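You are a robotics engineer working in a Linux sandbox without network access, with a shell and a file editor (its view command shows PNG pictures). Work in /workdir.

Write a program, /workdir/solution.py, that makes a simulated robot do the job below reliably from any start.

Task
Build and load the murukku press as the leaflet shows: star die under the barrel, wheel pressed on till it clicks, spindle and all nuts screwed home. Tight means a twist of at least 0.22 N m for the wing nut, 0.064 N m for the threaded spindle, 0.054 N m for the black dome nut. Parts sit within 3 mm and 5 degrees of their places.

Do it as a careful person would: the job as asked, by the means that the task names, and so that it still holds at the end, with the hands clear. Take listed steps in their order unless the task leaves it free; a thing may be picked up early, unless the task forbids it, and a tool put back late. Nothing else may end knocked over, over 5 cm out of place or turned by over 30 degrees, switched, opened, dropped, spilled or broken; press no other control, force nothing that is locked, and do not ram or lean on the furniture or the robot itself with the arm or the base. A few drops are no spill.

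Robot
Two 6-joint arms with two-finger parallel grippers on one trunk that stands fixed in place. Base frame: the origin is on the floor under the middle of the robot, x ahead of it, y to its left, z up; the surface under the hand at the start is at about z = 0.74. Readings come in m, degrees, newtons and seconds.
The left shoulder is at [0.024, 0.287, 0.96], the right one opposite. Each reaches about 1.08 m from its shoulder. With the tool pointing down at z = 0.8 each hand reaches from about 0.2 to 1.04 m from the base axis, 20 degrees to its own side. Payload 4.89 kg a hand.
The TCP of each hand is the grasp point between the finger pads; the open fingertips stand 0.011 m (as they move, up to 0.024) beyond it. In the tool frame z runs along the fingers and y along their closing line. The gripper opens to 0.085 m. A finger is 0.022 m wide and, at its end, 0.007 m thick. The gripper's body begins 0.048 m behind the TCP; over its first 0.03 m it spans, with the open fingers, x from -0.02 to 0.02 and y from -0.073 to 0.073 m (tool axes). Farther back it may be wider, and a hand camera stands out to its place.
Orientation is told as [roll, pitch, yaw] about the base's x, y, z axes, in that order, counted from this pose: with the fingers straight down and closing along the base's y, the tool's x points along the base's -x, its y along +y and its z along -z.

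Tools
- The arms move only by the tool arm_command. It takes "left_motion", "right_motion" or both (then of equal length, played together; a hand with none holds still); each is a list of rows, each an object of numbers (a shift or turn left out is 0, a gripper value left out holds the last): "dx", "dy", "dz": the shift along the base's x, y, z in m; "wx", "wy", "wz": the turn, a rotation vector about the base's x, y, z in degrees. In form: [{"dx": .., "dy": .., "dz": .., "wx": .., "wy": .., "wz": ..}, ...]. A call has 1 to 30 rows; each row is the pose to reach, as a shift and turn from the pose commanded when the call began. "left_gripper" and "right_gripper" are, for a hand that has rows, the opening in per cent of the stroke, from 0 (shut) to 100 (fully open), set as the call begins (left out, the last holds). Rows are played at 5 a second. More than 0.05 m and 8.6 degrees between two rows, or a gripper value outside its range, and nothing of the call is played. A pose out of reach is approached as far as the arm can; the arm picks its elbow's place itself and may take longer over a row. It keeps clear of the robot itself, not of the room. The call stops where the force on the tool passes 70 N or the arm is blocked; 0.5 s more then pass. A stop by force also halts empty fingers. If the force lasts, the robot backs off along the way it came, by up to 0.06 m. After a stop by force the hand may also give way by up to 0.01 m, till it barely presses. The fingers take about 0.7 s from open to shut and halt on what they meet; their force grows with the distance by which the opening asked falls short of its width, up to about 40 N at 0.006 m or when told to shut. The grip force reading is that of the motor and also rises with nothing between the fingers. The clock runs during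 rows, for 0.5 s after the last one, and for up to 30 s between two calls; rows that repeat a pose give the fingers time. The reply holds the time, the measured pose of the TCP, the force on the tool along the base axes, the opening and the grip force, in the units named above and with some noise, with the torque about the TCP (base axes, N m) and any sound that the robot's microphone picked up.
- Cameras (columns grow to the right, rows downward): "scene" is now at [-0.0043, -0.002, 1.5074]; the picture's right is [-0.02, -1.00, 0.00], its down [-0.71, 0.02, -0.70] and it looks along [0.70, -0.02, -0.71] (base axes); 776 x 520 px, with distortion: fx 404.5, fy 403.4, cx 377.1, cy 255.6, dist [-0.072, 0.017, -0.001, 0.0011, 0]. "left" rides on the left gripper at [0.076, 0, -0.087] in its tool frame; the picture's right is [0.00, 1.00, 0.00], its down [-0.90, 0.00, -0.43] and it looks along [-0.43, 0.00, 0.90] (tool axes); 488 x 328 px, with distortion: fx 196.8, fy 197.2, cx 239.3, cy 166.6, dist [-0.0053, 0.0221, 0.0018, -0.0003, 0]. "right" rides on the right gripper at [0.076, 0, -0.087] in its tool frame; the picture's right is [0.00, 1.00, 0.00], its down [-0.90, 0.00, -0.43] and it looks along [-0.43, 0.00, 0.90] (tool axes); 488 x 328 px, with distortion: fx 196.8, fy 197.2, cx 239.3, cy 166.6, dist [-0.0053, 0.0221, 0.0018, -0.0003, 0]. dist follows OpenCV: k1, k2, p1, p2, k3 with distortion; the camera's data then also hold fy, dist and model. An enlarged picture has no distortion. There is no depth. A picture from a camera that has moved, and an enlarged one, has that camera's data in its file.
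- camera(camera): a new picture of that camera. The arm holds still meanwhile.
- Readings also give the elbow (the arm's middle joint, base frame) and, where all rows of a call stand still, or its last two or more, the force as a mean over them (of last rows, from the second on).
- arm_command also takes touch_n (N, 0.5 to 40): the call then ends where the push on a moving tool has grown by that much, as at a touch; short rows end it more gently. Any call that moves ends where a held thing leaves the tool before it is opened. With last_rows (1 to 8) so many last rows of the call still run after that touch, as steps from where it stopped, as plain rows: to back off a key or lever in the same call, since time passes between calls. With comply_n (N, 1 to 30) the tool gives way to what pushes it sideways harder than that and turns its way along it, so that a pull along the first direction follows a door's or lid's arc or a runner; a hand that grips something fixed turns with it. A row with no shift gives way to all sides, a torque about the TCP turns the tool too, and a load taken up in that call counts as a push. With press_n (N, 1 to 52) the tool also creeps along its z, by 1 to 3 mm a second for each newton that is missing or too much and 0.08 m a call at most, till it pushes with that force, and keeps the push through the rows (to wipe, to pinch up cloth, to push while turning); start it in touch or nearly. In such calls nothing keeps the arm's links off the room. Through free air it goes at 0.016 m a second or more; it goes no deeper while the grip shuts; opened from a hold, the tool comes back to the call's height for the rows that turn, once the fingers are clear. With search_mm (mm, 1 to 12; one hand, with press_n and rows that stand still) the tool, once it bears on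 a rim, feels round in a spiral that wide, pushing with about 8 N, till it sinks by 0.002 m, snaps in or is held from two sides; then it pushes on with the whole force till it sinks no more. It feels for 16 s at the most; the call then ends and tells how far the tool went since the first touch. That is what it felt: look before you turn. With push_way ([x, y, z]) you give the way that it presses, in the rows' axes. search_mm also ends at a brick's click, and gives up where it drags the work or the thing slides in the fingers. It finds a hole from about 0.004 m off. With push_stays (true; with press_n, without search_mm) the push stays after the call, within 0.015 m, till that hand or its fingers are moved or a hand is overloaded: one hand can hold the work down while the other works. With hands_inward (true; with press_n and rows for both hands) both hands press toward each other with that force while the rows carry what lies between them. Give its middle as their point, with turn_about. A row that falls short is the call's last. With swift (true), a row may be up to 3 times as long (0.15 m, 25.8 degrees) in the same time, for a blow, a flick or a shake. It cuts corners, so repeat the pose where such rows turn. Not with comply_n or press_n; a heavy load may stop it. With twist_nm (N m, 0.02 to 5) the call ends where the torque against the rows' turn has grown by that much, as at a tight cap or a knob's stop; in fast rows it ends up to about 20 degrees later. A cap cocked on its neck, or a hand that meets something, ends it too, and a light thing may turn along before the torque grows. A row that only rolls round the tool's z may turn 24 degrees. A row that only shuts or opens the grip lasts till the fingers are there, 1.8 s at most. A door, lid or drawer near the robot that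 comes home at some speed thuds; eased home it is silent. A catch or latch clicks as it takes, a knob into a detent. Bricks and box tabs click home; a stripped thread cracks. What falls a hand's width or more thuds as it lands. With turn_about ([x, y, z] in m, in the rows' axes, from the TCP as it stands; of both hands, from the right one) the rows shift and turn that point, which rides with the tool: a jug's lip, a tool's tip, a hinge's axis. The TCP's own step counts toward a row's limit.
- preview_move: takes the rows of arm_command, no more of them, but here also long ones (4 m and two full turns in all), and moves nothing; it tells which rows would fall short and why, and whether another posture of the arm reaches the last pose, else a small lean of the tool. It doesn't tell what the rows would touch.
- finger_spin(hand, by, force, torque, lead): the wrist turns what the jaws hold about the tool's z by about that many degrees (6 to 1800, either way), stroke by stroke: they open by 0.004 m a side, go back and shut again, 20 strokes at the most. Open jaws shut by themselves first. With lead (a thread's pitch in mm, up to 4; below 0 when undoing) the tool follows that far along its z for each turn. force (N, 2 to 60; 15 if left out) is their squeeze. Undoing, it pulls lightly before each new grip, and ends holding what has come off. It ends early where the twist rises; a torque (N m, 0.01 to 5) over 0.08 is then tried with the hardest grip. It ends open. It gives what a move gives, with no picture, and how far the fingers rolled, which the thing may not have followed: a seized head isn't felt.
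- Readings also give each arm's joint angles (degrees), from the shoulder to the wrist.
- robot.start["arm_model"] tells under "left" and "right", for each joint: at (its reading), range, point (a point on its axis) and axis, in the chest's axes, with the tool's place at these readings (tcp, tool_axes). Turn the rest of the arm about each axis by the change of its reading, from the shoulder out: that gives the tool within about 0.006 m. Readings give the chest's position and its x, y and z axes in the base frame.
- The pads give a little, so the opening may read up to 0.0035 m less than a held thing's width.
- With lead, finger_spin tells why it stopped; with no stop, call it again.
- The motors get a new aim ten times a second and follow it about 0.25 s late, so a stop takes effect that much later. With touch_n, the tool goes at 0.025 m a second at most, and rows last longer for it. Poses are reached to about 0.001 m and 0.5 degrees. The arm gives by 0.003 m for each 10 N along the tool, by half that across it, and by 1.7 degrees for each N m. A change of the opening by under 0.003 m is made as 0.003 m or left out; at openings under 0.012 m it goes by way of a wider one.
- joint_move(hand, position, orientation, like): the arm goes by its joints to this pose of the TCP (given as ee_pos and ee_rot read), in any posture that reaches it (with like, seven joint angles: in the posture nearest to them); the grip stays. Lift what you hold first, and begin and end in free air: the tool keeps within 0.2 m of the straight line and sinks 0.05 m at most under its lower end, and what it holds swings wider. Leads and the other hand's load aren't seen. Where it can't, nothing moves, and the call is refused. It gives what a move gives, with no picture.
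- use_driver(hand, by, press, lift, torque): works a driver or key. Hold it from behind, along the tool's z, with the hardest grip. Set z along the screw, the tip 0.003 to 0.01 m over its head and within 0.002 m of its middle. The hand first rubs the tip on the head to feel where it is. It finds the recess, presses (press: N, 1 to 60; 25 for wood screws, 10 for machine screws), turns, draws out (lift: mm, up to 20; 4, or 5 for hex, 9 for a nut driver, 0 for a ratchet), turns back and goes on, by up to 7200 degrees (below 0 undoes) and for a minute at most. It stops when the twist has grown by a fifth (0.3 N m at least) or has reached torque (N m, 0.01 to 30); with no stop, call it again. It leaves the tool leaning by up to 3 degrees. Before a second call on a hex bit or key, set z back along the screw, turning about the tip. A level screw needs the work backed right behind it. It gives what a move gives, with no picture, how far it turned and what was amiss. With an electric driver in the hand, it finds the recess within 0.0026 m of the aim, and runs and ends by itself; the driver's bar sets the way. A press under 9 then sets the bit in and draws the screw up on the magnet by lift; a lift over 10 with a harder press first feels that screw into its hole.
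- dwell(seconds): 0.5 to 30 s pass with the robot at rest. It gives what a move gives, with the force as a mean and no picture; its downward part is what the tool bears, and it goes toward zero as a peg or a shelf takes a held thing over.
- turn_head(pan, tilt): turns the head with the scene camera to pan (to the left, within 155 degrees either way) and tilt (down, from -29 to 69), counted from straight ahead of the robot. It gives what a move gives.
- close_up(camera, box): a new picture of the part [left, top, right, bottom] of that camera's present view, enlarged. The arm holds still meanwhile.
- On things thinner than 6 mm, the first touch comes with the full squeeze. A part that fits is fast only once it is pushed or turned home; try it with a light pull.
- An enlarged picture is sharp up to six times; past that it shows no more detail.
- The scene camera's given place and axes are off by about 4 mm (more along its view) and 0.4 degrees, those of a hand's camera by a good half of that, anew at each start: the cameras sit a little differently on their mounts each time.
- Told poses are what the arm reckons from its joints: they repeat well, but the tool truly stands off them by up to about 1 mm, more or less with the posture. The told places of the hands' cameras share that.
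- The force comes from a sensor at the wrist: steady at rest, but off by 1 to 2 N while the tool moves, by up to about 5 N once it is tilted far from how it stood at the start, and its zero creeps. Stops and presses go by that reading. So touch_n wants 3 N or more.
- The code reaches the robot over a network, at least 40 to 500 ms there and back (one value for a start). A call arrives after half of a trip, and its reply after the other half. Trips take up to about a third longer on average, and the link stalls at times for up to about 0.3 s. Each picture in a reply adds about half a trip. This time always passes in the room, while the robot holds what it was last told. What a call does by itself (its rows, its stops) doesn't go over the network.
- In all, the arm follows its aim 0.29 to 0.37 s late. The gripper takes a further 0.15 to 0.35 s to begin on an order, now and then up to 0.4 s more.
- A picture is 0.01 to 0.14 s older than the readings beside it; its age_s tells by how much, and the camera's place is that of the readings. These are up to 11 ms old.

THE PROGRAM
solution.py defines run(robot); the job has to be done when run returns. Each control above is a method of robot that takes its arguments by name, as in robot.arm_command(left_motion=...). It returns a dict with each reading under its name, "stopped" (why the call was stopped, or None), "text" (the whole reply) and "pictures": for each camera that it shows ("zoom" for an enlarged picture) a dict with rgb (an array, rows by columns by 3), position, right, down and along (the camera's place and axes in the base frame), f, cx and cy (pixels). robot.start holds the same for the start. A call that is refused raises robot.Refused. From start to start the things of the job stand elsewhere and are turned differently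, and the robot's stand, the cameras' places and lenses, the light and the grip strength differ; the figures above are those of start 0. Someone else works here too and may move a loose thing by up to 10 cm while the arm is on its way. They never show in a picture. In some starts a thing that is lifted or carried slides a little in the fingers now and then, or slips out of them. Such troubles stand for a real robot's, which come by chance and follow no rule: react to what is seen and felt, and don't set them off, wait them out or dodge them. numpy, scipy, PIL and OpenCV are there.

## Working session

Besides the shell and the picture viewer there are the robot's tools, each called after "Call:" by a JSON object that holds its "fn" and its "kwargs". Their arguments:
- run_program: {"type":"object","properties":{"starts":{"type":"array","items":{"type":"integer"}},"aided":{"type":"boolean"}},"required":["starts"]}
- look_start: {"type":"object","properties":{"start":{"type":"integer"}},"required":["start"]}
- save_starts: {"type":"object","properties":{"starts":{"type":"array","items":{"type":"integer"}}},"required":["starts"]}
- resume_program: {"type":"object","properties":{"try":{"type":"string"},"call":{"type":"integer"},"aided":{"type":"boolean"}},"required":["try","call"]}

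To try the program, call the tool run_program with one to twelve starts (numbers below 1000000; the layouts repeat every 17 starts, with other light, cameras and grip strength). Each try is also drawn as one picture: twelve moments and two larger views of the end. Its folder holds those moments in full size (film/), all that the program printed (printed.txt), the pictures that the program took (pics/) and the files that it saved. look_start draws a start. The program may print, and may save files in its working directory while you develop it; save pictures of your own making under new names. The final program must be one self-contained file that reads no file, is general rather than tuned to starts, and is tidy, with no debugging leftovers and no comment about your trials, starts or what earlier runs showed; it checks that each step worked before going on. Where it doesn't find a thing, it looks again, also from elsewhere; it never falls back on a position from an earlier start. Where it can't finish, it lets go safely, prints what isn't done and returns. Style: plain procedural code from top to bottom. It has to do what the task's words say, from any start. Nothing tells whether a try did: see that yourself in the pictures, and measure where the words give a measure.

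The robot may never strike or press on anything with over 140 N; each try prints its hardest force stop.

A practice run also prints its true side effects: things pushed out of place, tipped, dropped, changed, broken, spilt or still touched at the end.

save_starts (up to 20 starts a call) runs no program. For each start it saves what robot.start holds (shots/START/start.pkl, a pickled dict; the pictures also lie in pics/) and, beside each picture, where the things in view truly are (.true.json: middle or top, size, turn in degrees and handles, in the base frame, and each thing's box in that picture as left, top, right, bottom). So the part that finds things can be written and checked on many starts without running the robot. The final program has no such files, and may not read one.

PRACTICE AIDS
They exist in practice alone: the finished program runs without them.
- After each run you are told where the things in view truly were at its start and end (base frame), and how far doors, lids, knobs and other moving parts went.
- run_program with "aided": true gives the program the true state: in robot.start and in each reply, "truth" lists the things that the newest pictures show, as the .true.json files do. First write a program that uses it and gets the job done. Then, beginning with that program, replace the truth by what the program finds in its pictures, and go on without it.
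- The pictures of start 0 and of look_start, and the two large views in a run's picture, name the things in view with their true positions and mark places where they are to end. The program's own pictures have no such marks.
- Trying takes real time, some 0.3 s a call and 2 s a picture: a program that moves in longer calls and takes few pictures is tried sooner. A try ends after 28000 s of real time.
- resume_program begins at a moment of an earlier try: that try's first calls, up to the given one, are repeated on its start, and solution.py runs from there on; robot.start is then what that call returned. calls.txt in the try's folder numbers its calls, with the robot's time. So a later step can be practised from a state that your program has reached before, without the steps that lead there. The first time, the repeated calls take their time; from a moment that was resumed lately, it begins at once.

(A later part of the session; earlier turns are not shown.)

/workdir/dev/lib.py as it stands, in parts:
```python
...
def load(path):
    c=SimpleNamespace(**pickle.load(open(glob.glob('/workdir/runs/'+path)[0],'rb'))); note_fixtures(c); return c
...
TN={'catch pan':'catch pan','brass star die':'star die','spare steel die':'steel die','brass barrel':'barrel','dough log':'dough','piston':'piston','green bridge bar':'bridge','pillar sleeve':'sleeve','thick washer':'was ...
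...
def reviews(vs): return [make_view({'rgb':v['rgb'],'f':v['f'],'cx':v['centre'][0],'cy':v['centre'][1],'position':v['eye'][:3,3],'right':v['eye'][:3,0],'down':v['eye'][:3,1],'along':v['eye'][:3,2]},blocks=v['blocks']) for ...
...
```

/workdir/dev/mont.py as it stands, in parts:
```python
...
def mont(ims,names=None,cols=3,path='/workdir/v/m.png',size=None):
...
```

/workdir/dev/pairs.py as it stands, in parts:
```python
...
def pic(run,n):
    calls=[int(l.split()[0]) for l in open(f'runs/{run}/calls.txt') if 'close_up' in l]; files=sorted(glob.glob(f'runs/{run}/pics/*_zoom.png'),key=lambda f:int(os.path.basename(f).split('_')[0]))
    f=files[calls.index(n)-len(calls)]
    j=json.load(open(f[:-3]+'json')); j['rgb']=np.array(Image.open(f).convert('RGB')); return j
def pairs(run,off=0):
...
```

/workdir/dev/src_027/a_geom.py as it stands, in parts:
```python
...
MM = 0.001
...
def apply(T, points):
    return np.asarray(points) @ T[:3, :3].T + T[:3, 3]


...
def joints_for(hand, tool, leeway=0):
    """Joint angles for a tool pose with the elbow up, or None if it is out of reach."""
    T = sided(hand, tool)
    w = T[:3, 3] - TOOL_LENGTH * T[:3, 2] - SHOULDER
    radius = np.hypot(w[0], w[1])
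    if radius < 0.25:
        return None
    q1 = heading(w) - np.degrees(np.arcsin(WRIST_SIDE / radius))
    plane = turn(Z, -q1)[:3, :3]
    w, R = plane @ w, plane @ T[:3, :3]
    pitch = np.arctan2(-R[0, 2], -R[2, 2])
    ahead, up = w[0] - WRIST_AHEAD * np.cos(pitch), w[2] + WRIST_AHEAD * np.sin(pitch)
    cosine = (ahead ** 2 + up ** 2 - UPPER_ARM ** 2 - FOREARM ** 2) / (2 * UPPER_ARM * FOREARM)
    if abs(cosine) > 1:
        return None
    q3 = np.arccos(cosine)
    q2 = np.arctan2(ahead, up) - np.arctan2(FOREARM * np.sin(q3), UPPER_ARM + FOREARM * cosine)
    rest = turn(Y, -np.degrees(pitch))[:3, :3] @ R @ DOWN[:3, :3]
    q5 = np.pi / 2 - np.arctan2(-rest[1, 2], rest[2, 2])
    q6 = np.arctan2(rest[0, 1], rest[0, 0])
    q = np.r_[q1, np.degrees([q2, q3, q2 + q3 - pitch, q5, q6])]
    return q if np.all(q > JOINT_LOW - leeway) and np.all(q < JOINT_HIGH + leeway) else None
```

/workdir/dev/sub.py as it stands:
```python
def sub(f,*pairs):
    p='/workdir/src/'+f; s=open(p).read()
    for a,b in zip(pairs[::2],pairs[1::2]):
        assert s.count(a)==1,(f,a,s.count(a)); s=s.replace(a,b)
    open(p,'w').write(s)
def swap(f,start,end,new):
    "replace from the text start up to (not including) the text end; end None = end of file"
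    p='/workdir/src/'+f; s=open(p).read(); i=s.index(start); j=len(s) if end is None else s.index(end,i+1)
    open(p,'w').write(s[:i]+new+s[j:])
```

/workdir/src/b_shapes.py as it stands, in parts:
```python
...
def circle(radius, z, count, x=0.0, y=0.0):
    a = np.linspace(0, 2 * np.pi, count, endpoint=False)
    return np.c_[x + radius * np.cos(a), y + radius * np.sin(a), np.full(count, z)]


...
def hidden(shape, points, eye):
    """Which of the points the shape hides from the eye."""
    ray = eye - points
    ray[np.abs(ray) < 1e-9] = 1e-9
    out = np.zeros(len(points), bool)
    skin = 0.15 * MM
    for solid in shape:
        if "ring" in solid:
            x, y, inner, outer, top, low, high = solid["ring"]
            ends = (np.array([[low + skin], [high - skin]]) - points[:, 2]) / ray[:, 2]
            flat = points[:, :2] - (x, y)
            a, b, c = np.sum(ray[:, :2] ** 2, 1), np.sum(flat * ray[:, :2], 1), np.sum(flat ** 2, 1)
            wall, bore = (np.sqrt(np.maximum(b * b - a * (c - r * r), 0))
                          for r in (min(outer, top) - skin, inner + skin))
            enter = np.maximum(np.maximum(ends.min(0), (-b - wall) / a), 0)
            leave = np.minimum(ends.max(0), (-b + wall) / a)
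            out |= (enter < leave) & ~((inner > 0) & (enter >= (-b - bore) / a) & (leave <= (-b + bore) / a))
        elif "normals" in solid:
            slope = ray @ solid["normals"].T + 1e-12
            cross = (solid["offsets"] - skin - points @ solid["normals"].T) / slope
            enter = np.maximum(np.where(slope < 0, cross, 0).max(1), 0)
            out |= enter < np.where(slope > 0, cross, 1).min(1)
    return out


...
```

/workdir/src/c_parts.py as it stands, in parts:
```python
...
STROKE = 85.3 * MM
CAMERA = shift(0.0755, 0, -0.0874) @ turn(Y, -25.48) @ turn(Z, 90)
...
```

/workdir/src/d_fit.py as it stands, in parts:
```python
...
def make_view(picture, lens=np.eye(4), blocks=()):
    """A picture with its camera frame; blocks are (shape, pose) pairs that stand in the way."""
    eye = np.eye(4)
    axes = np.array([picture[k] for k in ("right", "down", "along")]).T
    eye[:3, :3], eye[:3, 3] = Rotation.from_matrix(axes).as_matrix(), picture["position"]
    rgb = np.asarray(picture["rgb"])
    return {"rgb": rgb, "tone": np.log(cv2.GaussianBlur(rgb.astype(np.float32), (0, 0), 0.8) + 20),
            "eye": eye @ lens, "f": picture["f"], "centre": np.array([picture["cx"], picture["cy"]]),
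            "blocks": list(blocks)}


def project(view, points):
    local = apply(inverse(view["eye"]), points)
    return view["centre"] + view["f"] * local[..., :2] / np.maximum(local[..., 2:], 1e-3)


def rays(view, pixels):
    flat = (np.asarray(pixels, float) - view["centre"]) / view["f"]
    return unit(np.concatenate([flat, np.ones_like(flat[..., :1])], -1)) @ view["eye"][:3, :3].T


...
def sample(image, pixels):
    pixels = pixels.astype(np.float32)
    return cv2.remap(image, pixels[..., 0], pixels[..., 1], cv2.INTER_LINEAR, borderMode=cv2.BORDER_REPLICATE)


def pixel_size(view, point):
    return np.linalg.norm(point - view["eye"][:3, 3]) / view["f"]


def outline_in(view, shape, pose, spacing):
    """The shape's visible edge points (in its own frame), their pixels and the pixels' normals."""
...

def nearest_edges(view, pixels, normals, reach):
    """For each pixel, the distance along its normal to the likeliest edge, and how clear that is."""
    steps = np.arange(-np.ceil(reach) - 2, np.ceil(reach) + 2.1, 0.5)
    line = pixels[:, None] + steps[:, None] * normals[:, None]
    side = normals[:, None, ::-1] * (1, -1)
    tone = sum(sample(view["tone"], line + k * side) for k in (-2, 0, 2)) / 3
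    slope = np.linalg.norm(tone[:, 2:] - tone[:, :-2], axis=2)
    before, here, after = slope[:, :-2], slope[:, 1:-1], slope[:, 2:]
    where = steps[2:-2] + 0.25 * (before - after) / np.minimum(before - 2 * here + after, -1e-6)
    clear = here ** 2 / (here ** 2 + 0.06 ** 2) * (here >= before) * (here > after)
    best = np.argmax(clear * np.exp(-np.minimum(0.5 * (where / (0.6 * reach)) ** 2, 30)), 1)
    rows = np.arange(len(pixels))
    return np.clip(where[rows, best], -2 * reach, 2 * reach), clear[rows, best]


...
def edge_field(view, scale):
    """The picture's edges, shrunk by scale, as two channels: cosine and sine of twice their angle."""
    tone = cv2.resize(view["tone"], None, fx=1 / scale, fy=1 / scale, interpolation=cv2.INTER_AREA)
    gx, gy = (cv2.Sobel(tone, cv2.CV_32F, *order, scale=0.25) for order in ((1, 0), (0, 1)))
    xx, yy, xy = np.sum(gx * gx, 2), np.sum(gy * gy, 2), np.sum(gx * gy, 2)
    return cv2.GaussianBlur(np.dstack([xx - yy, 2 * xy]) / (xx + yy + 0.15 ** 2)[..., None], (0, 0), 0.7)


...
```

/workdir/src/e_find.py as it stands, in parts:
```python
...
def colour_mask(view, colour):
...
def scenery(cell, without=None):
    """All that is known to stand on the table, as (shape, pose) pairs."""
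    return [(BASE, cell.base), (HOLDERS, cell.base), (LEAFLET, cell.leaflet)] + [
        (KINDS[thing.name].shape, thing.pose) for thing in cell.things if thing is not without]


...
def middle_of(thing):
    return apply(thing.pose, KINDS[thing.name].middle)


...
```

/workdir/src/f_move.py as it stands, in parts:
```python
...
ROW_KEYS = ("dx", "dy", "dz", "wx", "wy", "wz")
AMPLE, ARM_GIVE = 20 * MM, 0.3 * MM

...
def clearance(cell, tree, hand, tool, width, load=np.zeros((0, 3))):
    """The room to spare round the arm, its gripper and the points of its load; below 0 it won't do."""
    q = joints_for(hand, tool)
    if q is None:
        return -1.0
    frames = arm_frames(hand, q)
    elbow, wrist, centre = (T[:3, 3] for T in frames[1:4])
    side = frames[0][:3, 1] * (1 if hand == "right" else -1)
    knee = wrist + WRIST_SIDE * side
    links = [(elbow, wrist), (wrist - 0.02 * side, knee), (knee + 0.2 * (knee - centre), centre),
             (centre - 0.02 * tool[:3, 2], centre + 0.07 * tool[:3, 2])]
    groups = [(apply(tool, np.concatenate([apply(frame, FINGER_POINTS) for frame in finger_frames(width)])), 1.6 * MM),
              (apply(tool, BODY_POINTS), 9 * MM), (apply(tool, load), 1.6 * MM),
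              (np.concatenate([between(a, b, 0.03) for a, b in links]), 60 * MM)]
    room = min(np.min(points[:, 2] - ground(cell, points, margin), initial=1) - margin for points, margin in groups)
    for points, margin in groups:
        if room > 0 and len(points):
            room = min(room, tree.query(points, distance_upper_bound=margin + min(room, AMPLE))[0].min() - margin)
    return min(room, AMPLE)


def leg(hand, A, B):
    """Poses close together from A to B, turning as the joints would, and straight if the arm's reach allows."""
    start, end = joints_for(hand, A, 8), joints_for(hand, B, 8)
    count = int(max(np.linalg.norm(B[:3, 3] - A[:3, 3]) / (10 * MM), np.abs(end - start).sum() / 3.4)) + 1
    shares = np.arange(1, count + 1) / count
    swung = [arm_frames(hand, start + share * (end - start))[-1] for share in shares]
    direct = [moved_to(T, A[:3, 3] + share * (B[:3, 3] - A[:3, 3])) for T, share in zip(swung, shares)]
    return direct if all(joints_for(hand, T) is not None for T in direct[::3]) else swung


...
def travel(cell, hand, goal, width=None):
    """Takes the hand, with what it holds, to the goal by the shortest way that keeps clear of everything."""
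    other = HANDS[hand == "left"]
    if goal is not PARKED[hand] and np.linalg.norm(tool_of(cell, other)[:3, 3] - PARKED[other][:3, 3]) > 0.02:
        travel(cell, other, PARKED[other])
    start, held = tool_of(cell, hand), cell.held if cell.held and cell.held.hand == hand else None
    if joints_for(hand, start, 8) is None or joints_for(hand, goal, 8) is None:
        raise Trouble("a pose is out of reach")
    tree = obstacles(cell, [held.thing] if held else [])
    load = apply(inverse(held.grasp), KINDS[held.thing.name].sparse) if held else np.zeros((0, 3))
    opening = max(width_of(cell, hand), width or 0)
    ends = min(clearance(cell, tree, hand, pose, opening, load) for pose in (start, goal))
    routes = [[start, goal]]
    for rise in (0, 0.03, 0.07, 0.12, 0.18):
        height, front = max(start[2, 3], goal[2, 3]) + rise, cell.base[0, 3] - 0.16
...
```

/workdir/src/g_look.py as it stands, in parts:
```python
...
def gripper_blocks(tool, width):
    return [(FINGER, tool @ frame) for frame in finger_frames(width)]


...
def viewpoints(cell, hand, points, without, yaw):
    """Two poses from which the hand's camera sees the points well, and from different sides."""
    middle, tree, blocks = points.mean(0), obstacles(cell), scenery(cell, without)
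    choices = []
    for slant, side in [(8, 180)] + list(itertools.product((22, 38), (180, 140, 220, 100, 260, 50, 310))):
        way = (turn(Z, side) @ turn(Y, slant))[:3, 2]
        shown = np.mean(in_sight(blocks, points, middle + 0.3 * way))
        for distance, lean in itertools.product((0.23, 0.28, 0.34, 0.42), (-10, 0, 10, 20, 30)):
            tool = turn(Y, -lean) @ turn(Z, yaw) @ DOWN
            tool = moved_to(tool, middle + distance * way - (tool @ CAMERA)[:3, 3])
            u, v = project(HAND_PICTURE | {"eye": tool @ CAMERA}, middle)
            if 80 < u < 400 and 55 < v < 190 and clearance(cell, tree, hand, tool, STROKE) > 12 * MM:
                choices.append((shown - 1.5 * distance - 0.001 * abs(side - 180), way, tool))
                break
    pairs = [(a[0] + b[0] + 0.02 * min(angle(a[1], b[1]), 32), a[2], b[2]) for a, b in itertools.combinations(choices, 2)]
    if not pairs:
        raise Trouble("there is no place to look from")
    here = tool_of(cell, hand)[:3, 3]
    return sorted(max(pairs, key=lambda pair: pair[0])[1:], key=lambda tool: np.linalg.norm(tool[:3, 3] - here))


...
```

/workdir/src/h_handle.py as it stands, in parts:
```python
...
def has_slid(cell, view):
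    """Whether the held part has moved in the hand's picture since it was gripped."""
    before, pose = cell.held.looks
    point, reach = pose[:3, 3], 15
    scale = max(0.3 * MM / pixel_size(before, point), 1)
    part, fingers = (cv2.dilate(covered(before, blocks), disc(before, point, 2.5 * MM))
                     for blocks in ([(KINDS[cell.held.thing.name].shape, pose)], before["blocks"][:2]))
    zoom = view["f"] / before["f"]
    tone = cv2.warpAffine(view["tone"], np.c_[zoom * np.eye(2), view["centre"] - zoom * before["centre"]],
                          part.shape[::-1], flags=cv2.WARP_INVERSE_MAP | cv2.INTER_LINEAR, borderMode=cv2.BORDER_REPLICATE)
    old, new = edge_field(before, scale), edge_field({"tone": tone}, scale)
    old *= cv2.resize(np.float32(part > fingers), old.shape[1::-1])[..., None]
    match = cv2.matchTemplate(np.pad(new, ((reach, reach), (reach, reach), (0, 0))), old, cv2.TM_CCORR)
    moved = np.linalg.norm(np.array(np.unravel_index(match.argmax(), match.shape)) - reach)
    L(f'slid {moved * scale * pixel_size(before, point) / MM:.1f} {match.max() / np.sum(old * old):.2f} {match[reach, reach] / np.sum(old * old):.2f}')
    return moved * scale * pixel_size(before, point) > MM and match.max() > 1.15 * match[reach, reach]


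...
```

```bash
cd /workdir; tail -3 runs/030_start6/moves.txt | python3 -c "
import sys,json
for l in sys.stdin:
    n,j=l.split(' ',1); a,r=json.loads(j); print(n,r['left_ee_pos'],r['left_ee_rot'],[x for x in r['text'].split('\n') if 'left_joint' in x or not x.startswith(('left','right','chest','head','time'))])
"; cat dev/plan.py; cat dev/ev.py
```

```text
173 [0.8364, -0.0375, 1.0331] [-0.1, -9.5, -59.8] ['left_joint angles: [20.3, 63.8, 0.0, 9.7, 80.8, 83.8, -39.2]', 'heard: thud']
174 [0.8367, -0.0374, 1.0331] [0.3, -9.7, -59.9] ['left_joint angles: [20.3, 62.6, 0.0, 12.3, 82.6, 84.0, -39.2]']
175 [0.834, -0.0335, 1.0566] [0.3, -9.8, -59.9] ['left_joint angles: [20.1, 65.9, 0.0, 1.9, 75.7, 84.0, -39.3]']
"offline planning check: plan.py [starts]"
exec(open('/workdir/dev/lib.py').read())
from multiprocessing import Pool
from unittest import mock
cv2.setNumThreads(1)
def rel(T): return ''
def L(*a): pass
def one(s):
    global find,pick,put,set_down,inspect,follow,tool_of
    c,d=dset(s); c.things=pickle.load(open(f'/workdir/dev/set/{s}_seen.pkl','rb')); out=[]; t0=time.time()
    for t in c.things:
        vars(t).update(placed=False,lift=LIFT); p=settled(c,KINDS[t.name],t.pose); t.level=p is not None; t.pose=t.pose if p is None else p
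        if t.name=='dome nut' and s==9: t.pose=moved_to(c.base,apply(c.base,[0.117,-0.273,-0.012]))
    c.aim=dict(PARKED); c.now={'left_width':STROKE,'right_width':STROKE}
    tool_of=lambda cell,hand: cell.aim[hand]
    def follow(cell,hand,poses,width=None,**k):
        cell.aim[hand]=poses[-1]
        if width is not None: cell.now[hand+'_width']=width
    def find(cell,name): return next(t for t in cell.things if t.name==name and not t.fitted)
    inspect=lambda *a: True
    def pick(cell,plan):
        tool=plan.thing.pose@plan.grasp; travel(cell,plan.hand,tool@shift(z=-BACK_OFF),plan.opening)
        cell.held=plan; cell.aim[plan.hand]=shift(z=plan.thing.lift)@tool; cell.now[plan.hand+'_width']=plan.width
    def set_down(cell): put(cell)
    def put(cell,final=False):
        plan=cell.held; th=plan.place.thread
        if th: plan.goal=plan.goal@turn(Z,free_turn(plan,1))
        travel(cell,plan.hand,shift(*plan.place.way_in[0])@plan.goal@plan.grasp)
        tilt=lambda T: f'{angle(T[:3,2],-Z):.0f}'
        txt=f"{'' if final else '>'}{plan.thing.name[:5]}:{plan.hand[0]}{plan.cost:.1f}/{tilt(plan.thing.pose@plan.grasp)}-{tilt(plan.goal@plan.grasp)}"
        note_place(plan); plan.thing.level=True
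        if th:
            txt+=f' sp{free_turn(plan,-1)}'; plan.thing.lift=0
            if not th.winged:
                p=plan_move(cell,plan.thing,[seat(plan.goal,[0],way_in=[(0,0,0)],thread=th,back_off=SHORT_BACK_OFF)])
                if p: p.goal=p.goal@turn(Z,free_turn(p,1))
                txt+=f' anew {p.hand[0]}{angle(p.grasp[:3,2],-Z):.0f} sp{free_turn(p,-1)}' if p else ' NOANEW'
            plan.thing.pose=shift(z=-th.length)@plan.goal
        if not final or plan.cost>1.6 or th and (not th.winged or free_turn(plan,-1)<300) or plan.thing.name=='wheel': out.append(txt)
        cell.held=None; cell.aim[plan.hand]=plan.goal@plan.grasp@shift(z=-plan.place.back_off)
    for name in STEPS:
        for k in range(2):
            try:
                t1=time.time(); plan=take_up(c,name); put(c,True); plan.thing.fitted=True
                if name=='catch pan': plan.thing.pose=on_base(c,0,0,PLATE_TOP)
                if time.time()-t1>25: out.append(f'({time.time()-t1:.0f}s)')
                break
            except Trouble as e:
                out.append(f'\n   !!{name}: {e} ({time.time()-t1:.0f}s)'); c.held=None; c.aim=dict(PARKED)
        else:
            t=find(c,name); out.append(str((inverse(c.base)@t.pose)[:3,3]*1000)+f' tilt {angle(t.pose[:3,2],Z):.0f} dir {heading(t.pose[:3,2]):.0f}\n'); t.pose=place_for(c,t).pose; t.fitted=True
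    return s,out,time.time()-t0
S=[int(x) for x in sys.argv[1].split(',')] if len(sys.argv)>1 else range(1,17)
with Pool(2) as P:
    for s,out,dt in P.imap_unordered(one,S): print(s,f'{dt:.0f}s',' | '.join(out),flush=True)
"ev.py survey|close [starts]"
exec(open('/workdir/dev/lib.py').read())
from multiprocessing import Pool
cv2.setNumThreads(1)
_loc=locate; last={}
def locate(*a,**k):
    r=_loc(*a,**k); last.setdefault('r',[]).append(r); return r
def one(s):
    global views_of
    c,d=dset(s); out=[]; ims=[]; t0=time.time()
    if sys.argv[1]=='survey':
        spot_parts(c,reviews(d['survey']))
        for t in c.things:
            m=middle_of(t); b=min(d['truth'],key=lambda o:np.linalg.norm(o[1]['centre']-m)); e=(m-b[1]['centre'])*1000
            if t.name=='dome nut': out.append('dome '+rel(c,t.pose)[:32])
            elif b[0]!=t.name or np.linalg.norm(e)>5: out.append(f'{t.name}~{b[0]} {e.round(0)}')
        out+=[f'MISSING {n}' for n in KINDS if missing(c,n)]
        pickle.dump(c.things,open(f'/workdir/dev/set/{s}_things.pkl','wb'))
    else:
        c.things=pickle.load(open(f'/workdir/dev/set/{s}_things.pkl','rb'))
        for n,t,V in d['parts']:
            if n not in KINDS or (len(sys.argv)>3 and n not in sys.argv[3:]): continue
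            th=[x for x in c.things if x.name==n and np.linalg.norm(middle_of(x)-t['centre'])<0.02]
            if not th: th=[SimpleNamespace(name=n,pose=shift(*(t['centre']-KINDS[n].middle)),fitted=False)]; c.things+=th
            th=th[0]; vs=prepared([v|{'blocks':v['blocks']+scenery(c,th)} for v in reviews(V)],KINDS[n],middle_of(th))
            views_of=lambda *a: vs; last['r']=[]; ok=inspect(c,th); r=last['r'][0]; pose=th.pose if ok else r[0]
            e=(apply(pose,KINDS[n].middle)-t['centre'])*1000; tilt=angle(pose[:3,2],Z)
            if not ok or np.linalg.norm(e[:2])>1.7 or abs(e[2])>3.3 or abs(tilt-t['tilt'])>3 or r[2]<KINDS[n].clear+0.05 or (n=='catch pan' and abs(wrap(heading(pose[:3,0])-t['yaw']-90))>5):
                out.append(f'{n}{"" if ok else " BAD"} {e.round(1)} tilt {tilt:.0f}/{t["tilt"]} sh {r[2]:.2f} n{len(last["r"])}')
                ims+=[(draw(v,KINDS[n].shape,pose,spacing=7),f'{s} {n}') for v in vs]
        pickle.dump(c.things,open(f'/workdir/dev/set/{s}_seen.pkl','wb'))
    return s,out,ims,time.time()-t0
S=[int(x) for x in sys.argv[2].split(',')] if len(sys.argv)>2 and sys.argv[2]!='all' else range(1,17)
allims=[]
with Pool(2) as P:
    for s,out,ims,dt in P.imap(one,S): print(s,f'{dt:.0f}s','; '.join(out),flush=True); allims+=ims
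if allims: mont([i for i,n in allims[:36]],[n for i,n in allims[:36]],cols=6,size=(280,188))
```

```bash
cd /workdir; cat > dev/fset.py <<'E'
"fset.py run... : collects the inspect pictures of fallen parts with the truth into dev/fall/"
__name__='x'
exec(open('/workdir/dev/pairs.py').read())
os.makedirs('dev/fall',exist_ok=True)
for run in sys.argv[1:]:
    T=pickle.load(open(f'runs/{run}/truth.pkl','rb')); states=sorted(glob.glob(f'runs/{run}/state_*.pkl')); fell=False; done=set(); step=None; guess=None
    moves={int(l.split()[0]):json.loads(l.split(' ',1)[1])[0] for l in open(f'runs/{run}/moves.txt')}
    for l in open(f'runs/{run}/log.txt'):
        if '=====' in l: step=l.split('===== ')[1].strip(); fell=False
        if 'INJECT' in l or 'left the tool' in l: fell=True
        m=re.match(r'\[(\d+)\|.*locate (inspect|measure|fit_tumbled) ',l)
        if m and fell and int(m[1]) not in done:
            n=int(m[1]); done.add(n)
            c=load([s for s in states if int(s.split('state_')[1][:4])<n][-1][5:]); hand='left' if 'left_motion' in moves[n-1] else 'right'
            k=max(k for k in moves if k<n-2); V=[make_view(pic(run,j),c.lens[hand]) for j in (k+1,n)]
            A=sum(np.eye(3)-np.outer(d,d) for d in [rays(v,np.array(v['rgb'].shape[1::-1])/2) for v in V]); b=sum((np.eye(3)-np.outer(d,d))@v['eye'][:3,3] for v,d in [(v,rays(v,np.array(v['rgb'].shape[1::-1])/2)) for v in V]); mid=np.linalg.solve(A,b)
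            tr=[t for j in sorted(T) if abs(j-n)<=2 for t in (T[j]['things'] if isinstance(T[j],dict) else T[j]) if TN.get(t['name'])==step]
            tr=[t for t in tr if not any(x.fitted and x.name==step and np.linalg.norm(middle_of(x)-t['centre'])<0.006 for x in c.things)]
            t=min(tr,key=lambda t:np.linalg.norm(t['centre']-mid),default=None)
            if t and np.linalg.norm(t['centre']-mid)>0.11: t=None
            pickle.dump(dict(name=step,mid=mid,truth=t,views=[{x:v[x] for x in('rgb','eye','f','centre')}|{'blocks':gripper_blocks(v['eye']@inverse(CAMERA@c.lens[hand]),STROKE)} for v in V],cell={k:v for k,v in vars(c).items() if k!='fixed'}),open(f'dev/fall/{run[:3]}_{run[9:]}_{n:04d}.pkl','wb'))
            R=lambda p: (apply(inverse(c.base),p)*1000).round(0)
            print(run,n,step,R(mid),t and (R(t['centre']),t['tilt']))
E
python3 dev/fset.py 030_start2 030_start4 030_start6
```

```text
030_start2 125 star die [-5.  3. 65.] None
030_start2 142 star die [-104.   -1.    9.] (array([-100.,   -5.,    6.]), 0)
030_start2 181 barrel [-5. -0. 93.] (array([-3., 70., 83.]), 0)
030_start2 208 barrel [-13.  63.  79.] (array([-3., 70., 83.]), 0)
030_start2 212 barrel [-8. 70. 90.] (array([-3., 70., 83.]), 0)
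030_start2 265 dough [-1. -0. 73.] None
030_start2 282 dough [-99.  32.  21.] (array([-96.,  31.,  18.]), 0)
030_start2 321 piston [ -2.  -0. 107.] None
030_start2 339 piston [144.  19.  -0.] (array([148.,  17.,   6.]), 0)
030_start2 378 sleeve [-6. 59. 99.] (array([-78.,  49.,  18.]), 76)
030_start2 382 sleeve [  53. -264.   47.] (array([  61., -267.,   42.]), 0)
030_start2 457 sleeve [ -6. -57.  99.] (array([-75., -46.,  42.]), 0)
030_start2 485 sleeve [-52. -75.   4.] (array([-80., -98.,   8.]), 90)
030_start2 489 sleeve [ 75.  50. 143.] None
030_start2 493 sleeve [-50. -55.  53.] (array([-80., -98.,   8.]), 90)
030_start2 497 sleeve [-34. -66.  24.] (array([-80., -98.,   8.]), 90)
030_start2 521 sleeve [-219. -201.   20.] None
030_start2 539 sleeve [ -89. -105.   18.] (array([-80., -98.,   8.]), 90)
030_start2 553 sleeve [-176.  -44.   46.] (array([-169.,  -44.,   42.]), 0)
030_start2 593 bridge [ 15.   3. 125.] None
030_start2 597 bridge [-5.  1. 18.] None
030_start2 614 bridge [-180.   55.   13.] (array([-171.,   50.,   11.]), 0)
030_start2 703 wing nut [ -5.  59. 171.] None
030_start2 721 wing nut [-126.   49.   18.] (array([-124.,   48.,   10.]), 180)
030_start2 725 wing nut [ 104. -245.   11.] (array([ 110., -245.,    8.]), 90)
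030_start2 739 wing nut [-143. -360.   11.] (array([-140., -361.,   10.]), 0)
030_start2 805 spindle [  8.   4. 146.] None
030_start2 809 spindle [-10.  -8.  33.] (array([-86.,   7.,  27.]), 120)
030_start2 813 spindle [-0.  5. 10.] (array([-86.,   7.,  27.]), 120)
030_start4 106 steel die [ -4. 117.  20.] (array([-25., 118.,  18.]), 0)
030_start4 134 steel die [-16. 126.  12.] (array([-25., 118.,  18.]), 0)
030_start4 138 steel die [-34. 114.  50.] (array([-25., 118.,  18.]), 0)
030_start4 142 steel die [-41. 102.  86.] (array([-25., 118.,  18.]), 0)
030_start4 179 steel die [-202. -192.    9.] (array([-201., -194.,    6.]), 0)
030_start4 288 star die [-3.  2. 57.] (array([-19.,   8.,  62.]), 0)
030_start4 306 star die [ 40. 420.   1.] None
030_start4 319 star die [-22.  10.  68.] (array([-19.,   8.,  62.]), 0)
030_start4 323 star die [-19.  10.  61.] (array([-19.,   8.,  62.]), 0)
030_start4 380 dough [-3. -1. 69.] None
030_start4 397 dough [-93.  39.  21.] (array([-93.,  39.,  18.]), 180)
030_start4 507 bridge [-12.  -0. 148.] None
030_start4 511 bridge [ 32.  23. -61.] None
030_start4 529 bridge [-150.   86.   14.] (array([-142.,   81.,   11.]), 180)
030_start4 542 bridge [-36. -66.  52.] None
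030_start4 546 bridge [-28.  75.  38.] None
030_start4 550 bridge [ 29. -17. -64.] None
030_start4 554 bridge [ 33. -16. -58.] None
030_start4 558 bridge [ 29. -16. -59.] None
030_start6 88 steel die [  -5. -112.   20.] (array([ -22., -164.,   13.]), 16)
030_start6 106 steel die [-207.    3.   11.] (array([-204.,   -1.,    6.]), 0)
```

```bash
cd /workdir; W=150 dev/lg 030_start2 | awk -F'[][|]' '$2>=446 && $2<=539' | grep -v "> arm"; python3 - <<'E'
import pickle
t=pickle.load(open('/workdir/runs/030_start2/truth.pkl','rb'))
for k in t:
    if 446<k<486:
        print(k,[(x['centre'],x['tilt']) for x in t[k] if 'sleeve' in x['name'] and x['centre'][2]<0.83],end='; ')
E
grep -E "^4(5[5-9]|[67][0-9]) " runs/030_start2/moves.txt | python3 -c "
import sys,json
print()
for l in sys.stdin:
    n,j=l.split(' ',1); a,r=json.loads(j); h='left' if 'left_motion' in a else 'right'; print(n,h,r[h+'_ee_pos'],r[h+'_ee_rot'],[x for x in r['text'].split('\n') if not x.startswith(('left','right','chest','head','time'))])
"
```

```text
[446|1072s] INJECT sleeve [-75. -45.4 122.7] tilt 0.1 dir 40 yaw 0
[453|1081s] locate seated sleeve [ -1.6 -61.6 54.2] tilt 0.6 dir -39 yaw 0 share 0.36 moved 4.5mm 0.6deg 0.1s
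[453|1081s] seated? sleeve share 0.36 colour 0.13 brass 0.00 [-1.24 -3.89 2.18] 0.5
[453|1081s] TROUBLE the sleeve isn't seen to sit right
[457|1085s] locate inspect sleeve [ 47.8 -64.1 5.4] tilt 89.7 dir 180 yaw -90 share 0.60 moved 48.6mm 89.7deg 1.2s
[481|1140s] press [-48. -76. 2.] tilt 0.1 dir -61 yaw -0
[485|1145s] locate inspect sleeve [-39.2 -68.8 -0.1] tilt 0.6 dir -50 yaw -0 share 0.37 moved 11.4mm 0.5deg 1.2s
[485|1145s] locate inspect sleeve [-83.5 -83.8 68.2] tilt 149.0 dir -1 yaw -0 share 0.39 moved 77.3mm 148.6deg 10.2s
[485|1145s] locate inspect sleeve [-39.5 -85.9 -4.3] tilt 31.6 dir 177 yaw -0 share 0.34 moved 1.5mm 0.9deg 0.1s
[485|1145s] press [ 76. 52. 178.] tilt 0.1 dir -61 yaw -0
[489|1162s] locate inspect sleeve [68.2 2.6 6.7] tilt 89.8 dir 90 yaw -180 share 0.29 moved 50.7mm 89.8deg 1.2s
[489|1162s] locate inspect sleeve [ 62.6 80.1 167.9] tilt 90.7 dir -90 yaw 0 share 0.26 moved 42.7mm 86.6deg 11.8s
[489|1162s] locate inspect sleeve [ 62.9 -6.9 166.7] tilt 88.5 dir 90 yaw 0 share 0.27 moved 3.0mm 0.9deg 0.1s
[489|1162s] press [-44. -56. 50.] tilt 0.1 dir -61 yaw -0
[493|1179s] locate inspect sleeve [ 7.5 -67.9 6. ] tilt 90.1 dir 177 yaw -93 share 0.48 moved 53.2mm 90.2deg 1.3s
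[493|1179s] locate inspect sleeve [-26.9 -57.7 10.7] tilt 36.2 dir -177 yaw -1 share 0.40 moved 17.9mm 36.2deg 12.3s
[493|1179s] locate inspect sleeve [-76.8 -61.3 81.9] tilt 143.7 dir 2 yaw -1 share 0.35 moved 3.5mm 0.6deg 0.1s
[493|1179s] locate inspect sleeve [ 7.5 -67.2 8.8] tilt 90.0 dir 177 yaw -93 share 0.36 moved 1.2mm 0.4deg 0.1s
[497|1199s] locate inspect sleeve [-11.1 -91.3 9.9] tilt 90.0 dir 120 yaw -150 share 0.31 moved 36.5mm 90.1deg 1.3s
[497|1199s] locate inspect sleeve [-49. -14.8 15.3] tilt 100.2 dir -90 yaw 0 share 0.50 moved 51.6mm 96.1deg 11.0s
[497|1199s] locate inspect sleeve [-48.7 -99.5 1.8] tilt 81.2 dir 90 yaw 0 share 0.49 moved 2.4mm 1.4deg 0.1s
[521|1272s] locate inspect sleeve [-218.5 -228.1 3.5] tilt 88.3 dir 90 yaw 180 share 0.31 moved 35.4mm 88.4deg 1.4s
[539|1325s] locate inspect sleeve [ -81.6 -139.8 4. ] tilt 89.2 dir 85 yaw 175 share 0.65 moved 43.2mm 89.3deg 1.2s
[539|1325s] setdown plan sleeve right 5.03 [ -78. -106.6 30.3] tilt 139.9 dir 90 yaw -90 -> [-156.5 -23. 50.2] tilt 129.1 dir -124 yaw -114 part [-170
447 [([0.679, -0.095, 0.794], 0)]; 448 [([0.679, -0.095, 0.794], 0)]; 449 [([0.679, -0.095, 0.794], 0)]; 450 [([0.679, -0.095, 0.794], 0)]; 451 [([0.679, -0.095, 0.794], 0)]; 452 [([0.679, -0.095, 0.794], 0)]; 453 [([0.679, -0.095, 0.794], 0)]; 454 [([0.679, -0.095, 0.794], 0)]; 455 [([0.679, -0.095, 0.794], 0)]; 456 [([0.679, -0.095, 0.794], 0)]; 457 [([0.679, -0.095, 0.794], 0)]; 458 [([0.679, -0.095, 0.794], 0)]; 459 [([0.679, -0.095, 0.794], 0)]; 460 [([0.679, -0.095, 0.794], 0)]; 461 [([0.679, -0.095, 0.794], 0)]; 462 [([0.679, -0.095, 0.794], 0)]; 463 [([0.679, -0.095, 0.794], 0)]; 464 [([0.679, -0.095, 0.794], 0)]; 465 [([0.679, -0.095, 0.794], 0)]; 466 [([0.679, -0.095, 0.794], 0)]; 467 [([0.679, -0.095, 0.794], 0)]; 468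 [([0.679, -0.095, 0.794], 0)]; 469 [([0.679, -0.095, 0.794], 0)]; 470 [([0.679, -0.095, 0.794], 0)]; 471 [([0.679, -0.095, 0.794], 0)]; 472 [([0.679, -0.095, 0.794], 0)]; 473 [([0.679, -0.095, 0.794], 0)]; 474 [([0.679, -0.095, 0.794], 0)]; 475 [([0.679, -0.095, 0.794], 0)]; 476 [([0.679, -0.095, 0.794], 0)]; 477 [([0.679, -0.095, 0.794], 0)]; 478 [([0.679, -0.095, 0.794], 0)]; 479 [([0.679, -0.095, 0.794], 0)]; 480 [([0.679, -0.095, 0.794], 0)]; 481 [([0.679, -0.095, 0.794], 0)]; 482 [([0.679, -0.095, 0.794], 0)]; 483 [([0.679, -0.095, 0.794], 0)]; 484 [([0.674, -0.147, 0.76], 90)]; 485 [([0.674, -0.147, 0.76], 90)]; 
456 right [0.7805, -0.1068, 0.9661] [0.3, 9.8, 0.2] []
458 right [0.4195, -0.5497, 1.1195] [0.0, 0.3, 0.0] []
459 left [0.6179, 0.3714, 1.0813] [0.1, -3.8, 0.2] []
462 left [0.6187, 0.0916, 1.0814] [0.1, -4.1, -0.2] []
465 left [0.4199, 0.55, 1.1198] [-0.3, -0.1, -0.1] []
466 right [0.6197, -0.468, 1.0832] [0.0, -3.9, -0.1] []
469 right [0.6195, -0.1885, 1.0822] [-0.1, -4.0, -0.1] []
472 right [0.42, -0.5503, 1.1199] [0.0, -0.2, 0.2] []
473 left [0.7889, 0.0914, 0.8906] [0.0, 10.1, 0.1] []
475 left [0.7973, -0.048, 0.9493] [-0.2, -0.1, 0.3] []
477 left [0.42, 0.5492, 1.1204] [0.1, 0.0, -0.3] []
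478 right [0.798, -0.1333, 0.9222] [0.1, 9.8, -0.1] []
```

```bash
cd /workdir; cat > /tmp/t.py <<'E'
__name__='x'
exec(open('/workdir/dev/pairs.py').read())
c=load('030_start2/state_*0399*'); c.things=[t for t in c.things if t.name!='sleeve' or t.fitted]
ims=[]
for n,h in ((470,'right'),(471,'right'),(463,'left'),(476,'left'),(479,'right'),(481,'right')):
    v=make_view(pic('030_start2',n),c.lens[h]); ims.append(v['rgb']); m=colour_mask(v,'steel'); 
    u,w=project(v,apply(c.base,(-.075,-.046,.042))).astype(int); u=np.clip(u,120,v['rgb'].shape[1]-120); w=np.clip(w,80,v['rgb'].shape[0]-80)
    im=v['rgb'].copy(); im2=im.copy(); im2[m]=(0,255,255); ims[-1]=np.hstack([im[w-80:w+80,u-120:u+120],im2[w-80:w+80,u-120:u+120]]); print(im.shape)
mont(ims,[str(i) for i in range(6)],cols=2,size=(720,240))
E
python3 /tmp/t.py
```

```text
(327, 488, 3)
(327, 488, 3)
(327, 488, 3)
(327, 488, 3)
(327, 488, 3)
(327, 488, 3)
```

View /workdir/v/m.png

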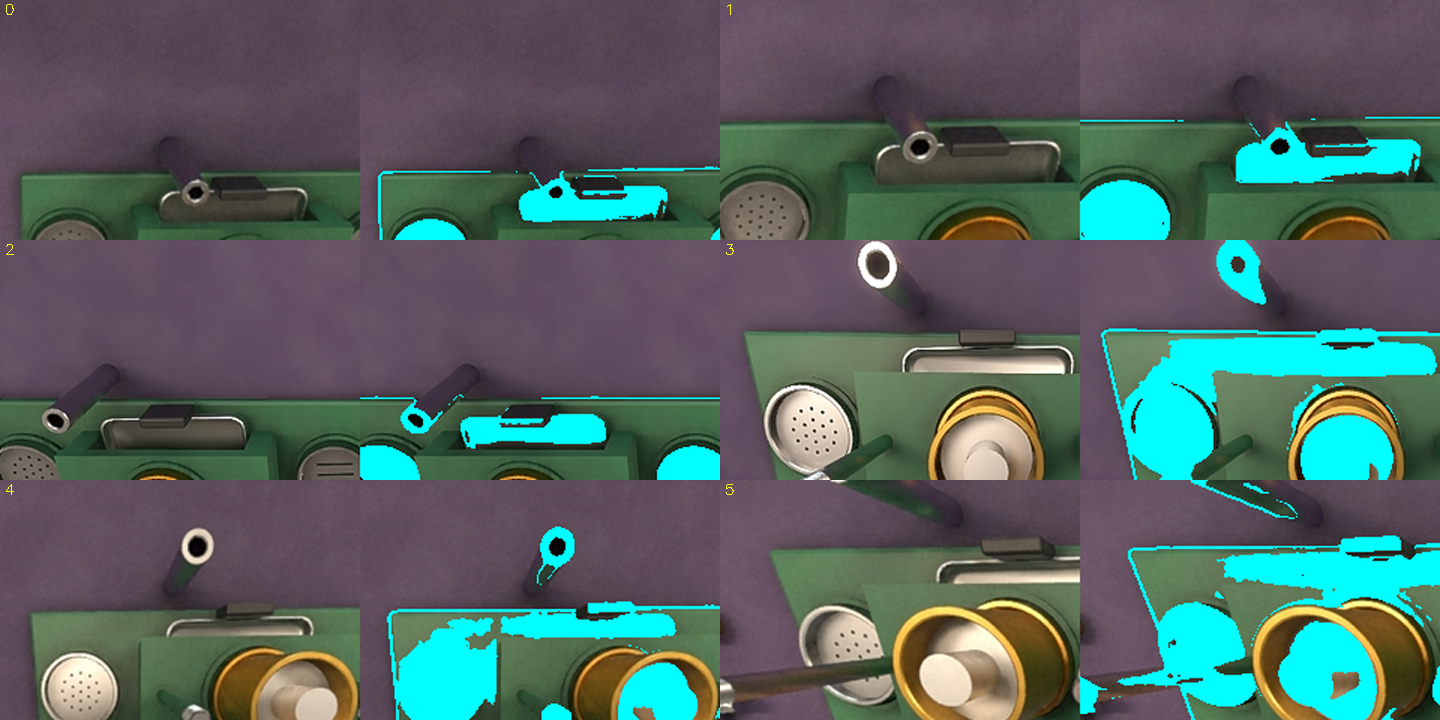

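```bash
cd /workdir; rm -rf dev/src_030; cp -r src dev/src_030; cat > /tmp/e.py <<'E'
exec(open('/workdir/dev/sub.py').read())
sub('a_geom.py','''    if abs(cosine) > 1:
        return None
    q3 = np.arccos(cosine)
''','''    if abs(cosine) > 1 + leeway / 200:
        return None
    cosine = np.clip(cosine, -1, 1)
    q3 = np.arccos(cosine)
''')
sub('f_move.py','AMPLE, ARM_GIVE = 20 * MM, 0.3 * MM','AMPLE, ARM_GIVE, LEEWAY = 20 * MM, 0.3 * MM, 12',
'''    q = joints_for(hand, tool)
    if q is None:
        return -1.0''','''    q = joints_for(hand, tool, LEEWAY)
    if q is None:
        return -1.0''',
'joints_for(hand, A, 8), joints_for(hand, B, 8)','joints_for(hand, A, LEEWAY), joints_for(hand, B, LEEWAY)',
'joints_for(hand, start, 8) is None or joints_for(hand, goal, 8) is None','joints_for(hand, start, LEEWAY) is None or joints_for(hand, goal, LEEWAY) is None')
sub('g_look.py','''            if 80 < u < 400 and 55 < v < 190 and clearance(cell, tree, hand, tool, STROKE) > 12 * MM:''',
'''            if (80 < u < 400 and 55 < v < 190 and joints_for(hand, tool) is not None
                    and clearance(cell, tree, hand, tool, STROKE) > 12 * MM):''')
sub('b_shapes.py','leave = np.minimum(ends.max(0), (-b + wall) / a)','leave = np.minimum(np.minimum(ends.max(0), (-b + wall) / a), 1)')
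sub('d_fit.py','''            "blocks": list(blocks)}''','''            "blocks": list(blocks), "open": np.ones(rgb.shape[:2], np.float32)}''',
'''    slope = np.linalg.norm(tone[:, 2:] - tone[:, :-2], axis=2)
''','''    slope = np.linalg.norm(tone[:, 2:] - tone[:, :-2], axis=2)
''',
'''(here >= before) * (here > after)
''','''(here >= before) * (here > after) * sample(view["open"], line[:, 2:-2])
''',
'''    tone = cv2.resize(view["tone"], None, fx=1 / scale, fy=1 / scale, interpolation=cv2.INTER_AREA)
    gx, gy = (cv2.Sobel(tone, cv2.CV_32F, *order, scale=0.25) for order in ((1, 0), (0, 1)))
''','''    slopes = (cv2.Sobel(view["tone"], cv2.CV_32F, *order, scale=0.25) * view["open"][..., None] for order in ((1, 0), (0, 1)))
    gx, gy = (scale * cv2.resize(slope, None, fx=1 / scale, fy=1 / scale, interpolation=cv2.INTER_AREA) for slope in slopes)
''')
E
python3 /tmp/e.py; cat > /tmp/t.py <<'E'
exec(open('/workdir/dev/lib.py').read())
d=pickle.load(open('dev/fall/030_4_0134.pkl','rb')); v=reviews(d['views'])[0]
def old(view,scale):
    tone = cv2.resize(view["tone"], None, fx=1 / scale, fy=1 / scale, interpolation=cv2.INTER_AREA)
    gx, gy = (cv2.Sobel(tone, cv2.CV_32F, *order, scale=0.25) for order in ((1, 0), (0, 1)))
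    xx, yy, xy = np.sum(gx * gx, 2), np.sum(gy * gy, 2), np.sum(gx * gy, 2)
    return cv2.GaussianBlur(np.dstack([xx - yy, 2 * xy]) / (xx + yy + 0.15 ** 2)[..., None], (0, 0), 0.7)
for s in (1,2,4,7):
    a,b=old(v,s),edge_field(v,s); print(s,np.linalg.norm(a,axis=2).mean(),np.linalg.norm(b,axis=2).mean(),np.corrcoef(a.ravel(),b.ravel())[0,1])
E
python3 /tmp/t.py
```

```text
1 0.12885034 0.12885034 1.0
2 0.20614213 0.19973217 0.9860054991066283
4 0.30873355 0.29232222 0.9560641418284789
7 0.39602563 0.3829489 0.9277297427307187
```

```bash
cd /workdir; cat > /tmp/e.py <<'E'
exec(open('/workdir/dev/sub.py').read())
sub('d_fit.py','''    gx, gy = (scale * cv2.resize(slope, None, fx=1 / scale, fy=1 / scale, interpolation=cv2.INTER_AREA) for slope in slopes)
''','''    gx, gy = (scale * cv2.resize(cv2.GaussianBlur(slope, (0, 0), 0.6 * np.sqrt(scale ** 2 - 0.99)), None,
                                 fx=1 / scale, fy=1 / scale, interpolation=cv2.INTER_AREA) for slope in slopes)
''',
'''def nearest_edges(''','''def unexplained(view):
    """The view with the edges of its blocks shut out."""
    mask = np.ones_like(view["open"])
    for shape, pose in view["blocks"]:
        for pixel in outline_in(view, shape, pose, 2)[1]:
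            cv2.circle(mask, np.round(pixel).astype(int).tolist(), int(0.6 * MM / pixel_size(view, pose[:3, 3]) + 2), 0, -1)
    return view | {"open": mask}


def nearest_edges(''')
sub('h_handle.py','edge_field({"tone": tone}, scale)','edge_field(before | {"tone": tone}, scale)')
E
python3 /tmp/e.py; python3 /tmp/t.py; cat > /tmp/t2.py <<'E'
exec(open('/workdir/dev/lib.py').read())
ims=[]
for f in ('030_4_0134','030_4_0542','030_2_0809','030_2_0493'):
    d=pickle.load(open(f'dev/fall/{f}.pkl','rb')); c=SimpleNamespace(**d['cell']); c.things=[t for t in c.things if t.fitted or t.name!=d['name']]
    for v in reviews(d['views']):
        t0=time.time(); v=unexplained(v|{'blocks':v['blocks']+scenery(c)}); print(time.time()-t0)
        e=np.linalg.norm(edge_field(v,1),axis=2)
        ims+=[(v['rgb']*(0.5+0.5*v['open'][...,None])).astype(np.uint8),np.dstack([(e*255).clip(0,255).astype(np.uint8)]*3)]
mont(ims,['']*len(ims),cols=4,size=(400,268))
E
python3 /tmp/t2.py
```

```text
1 0.12885034 0.12885034 1.0
2 0.20614213 0.20630136 0.9984637165411476
4 0.30873355 0.3163976 0.9909757488417705
7 0.39602563 0.41579872 0.9816252277809244
0.2656517028808594
0.27408647537231445
0.2158341407775879
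0.18530964851379395
0.23681092262268066
0.33452367782592773
0.28532981872558594
0.2168562412261963
```

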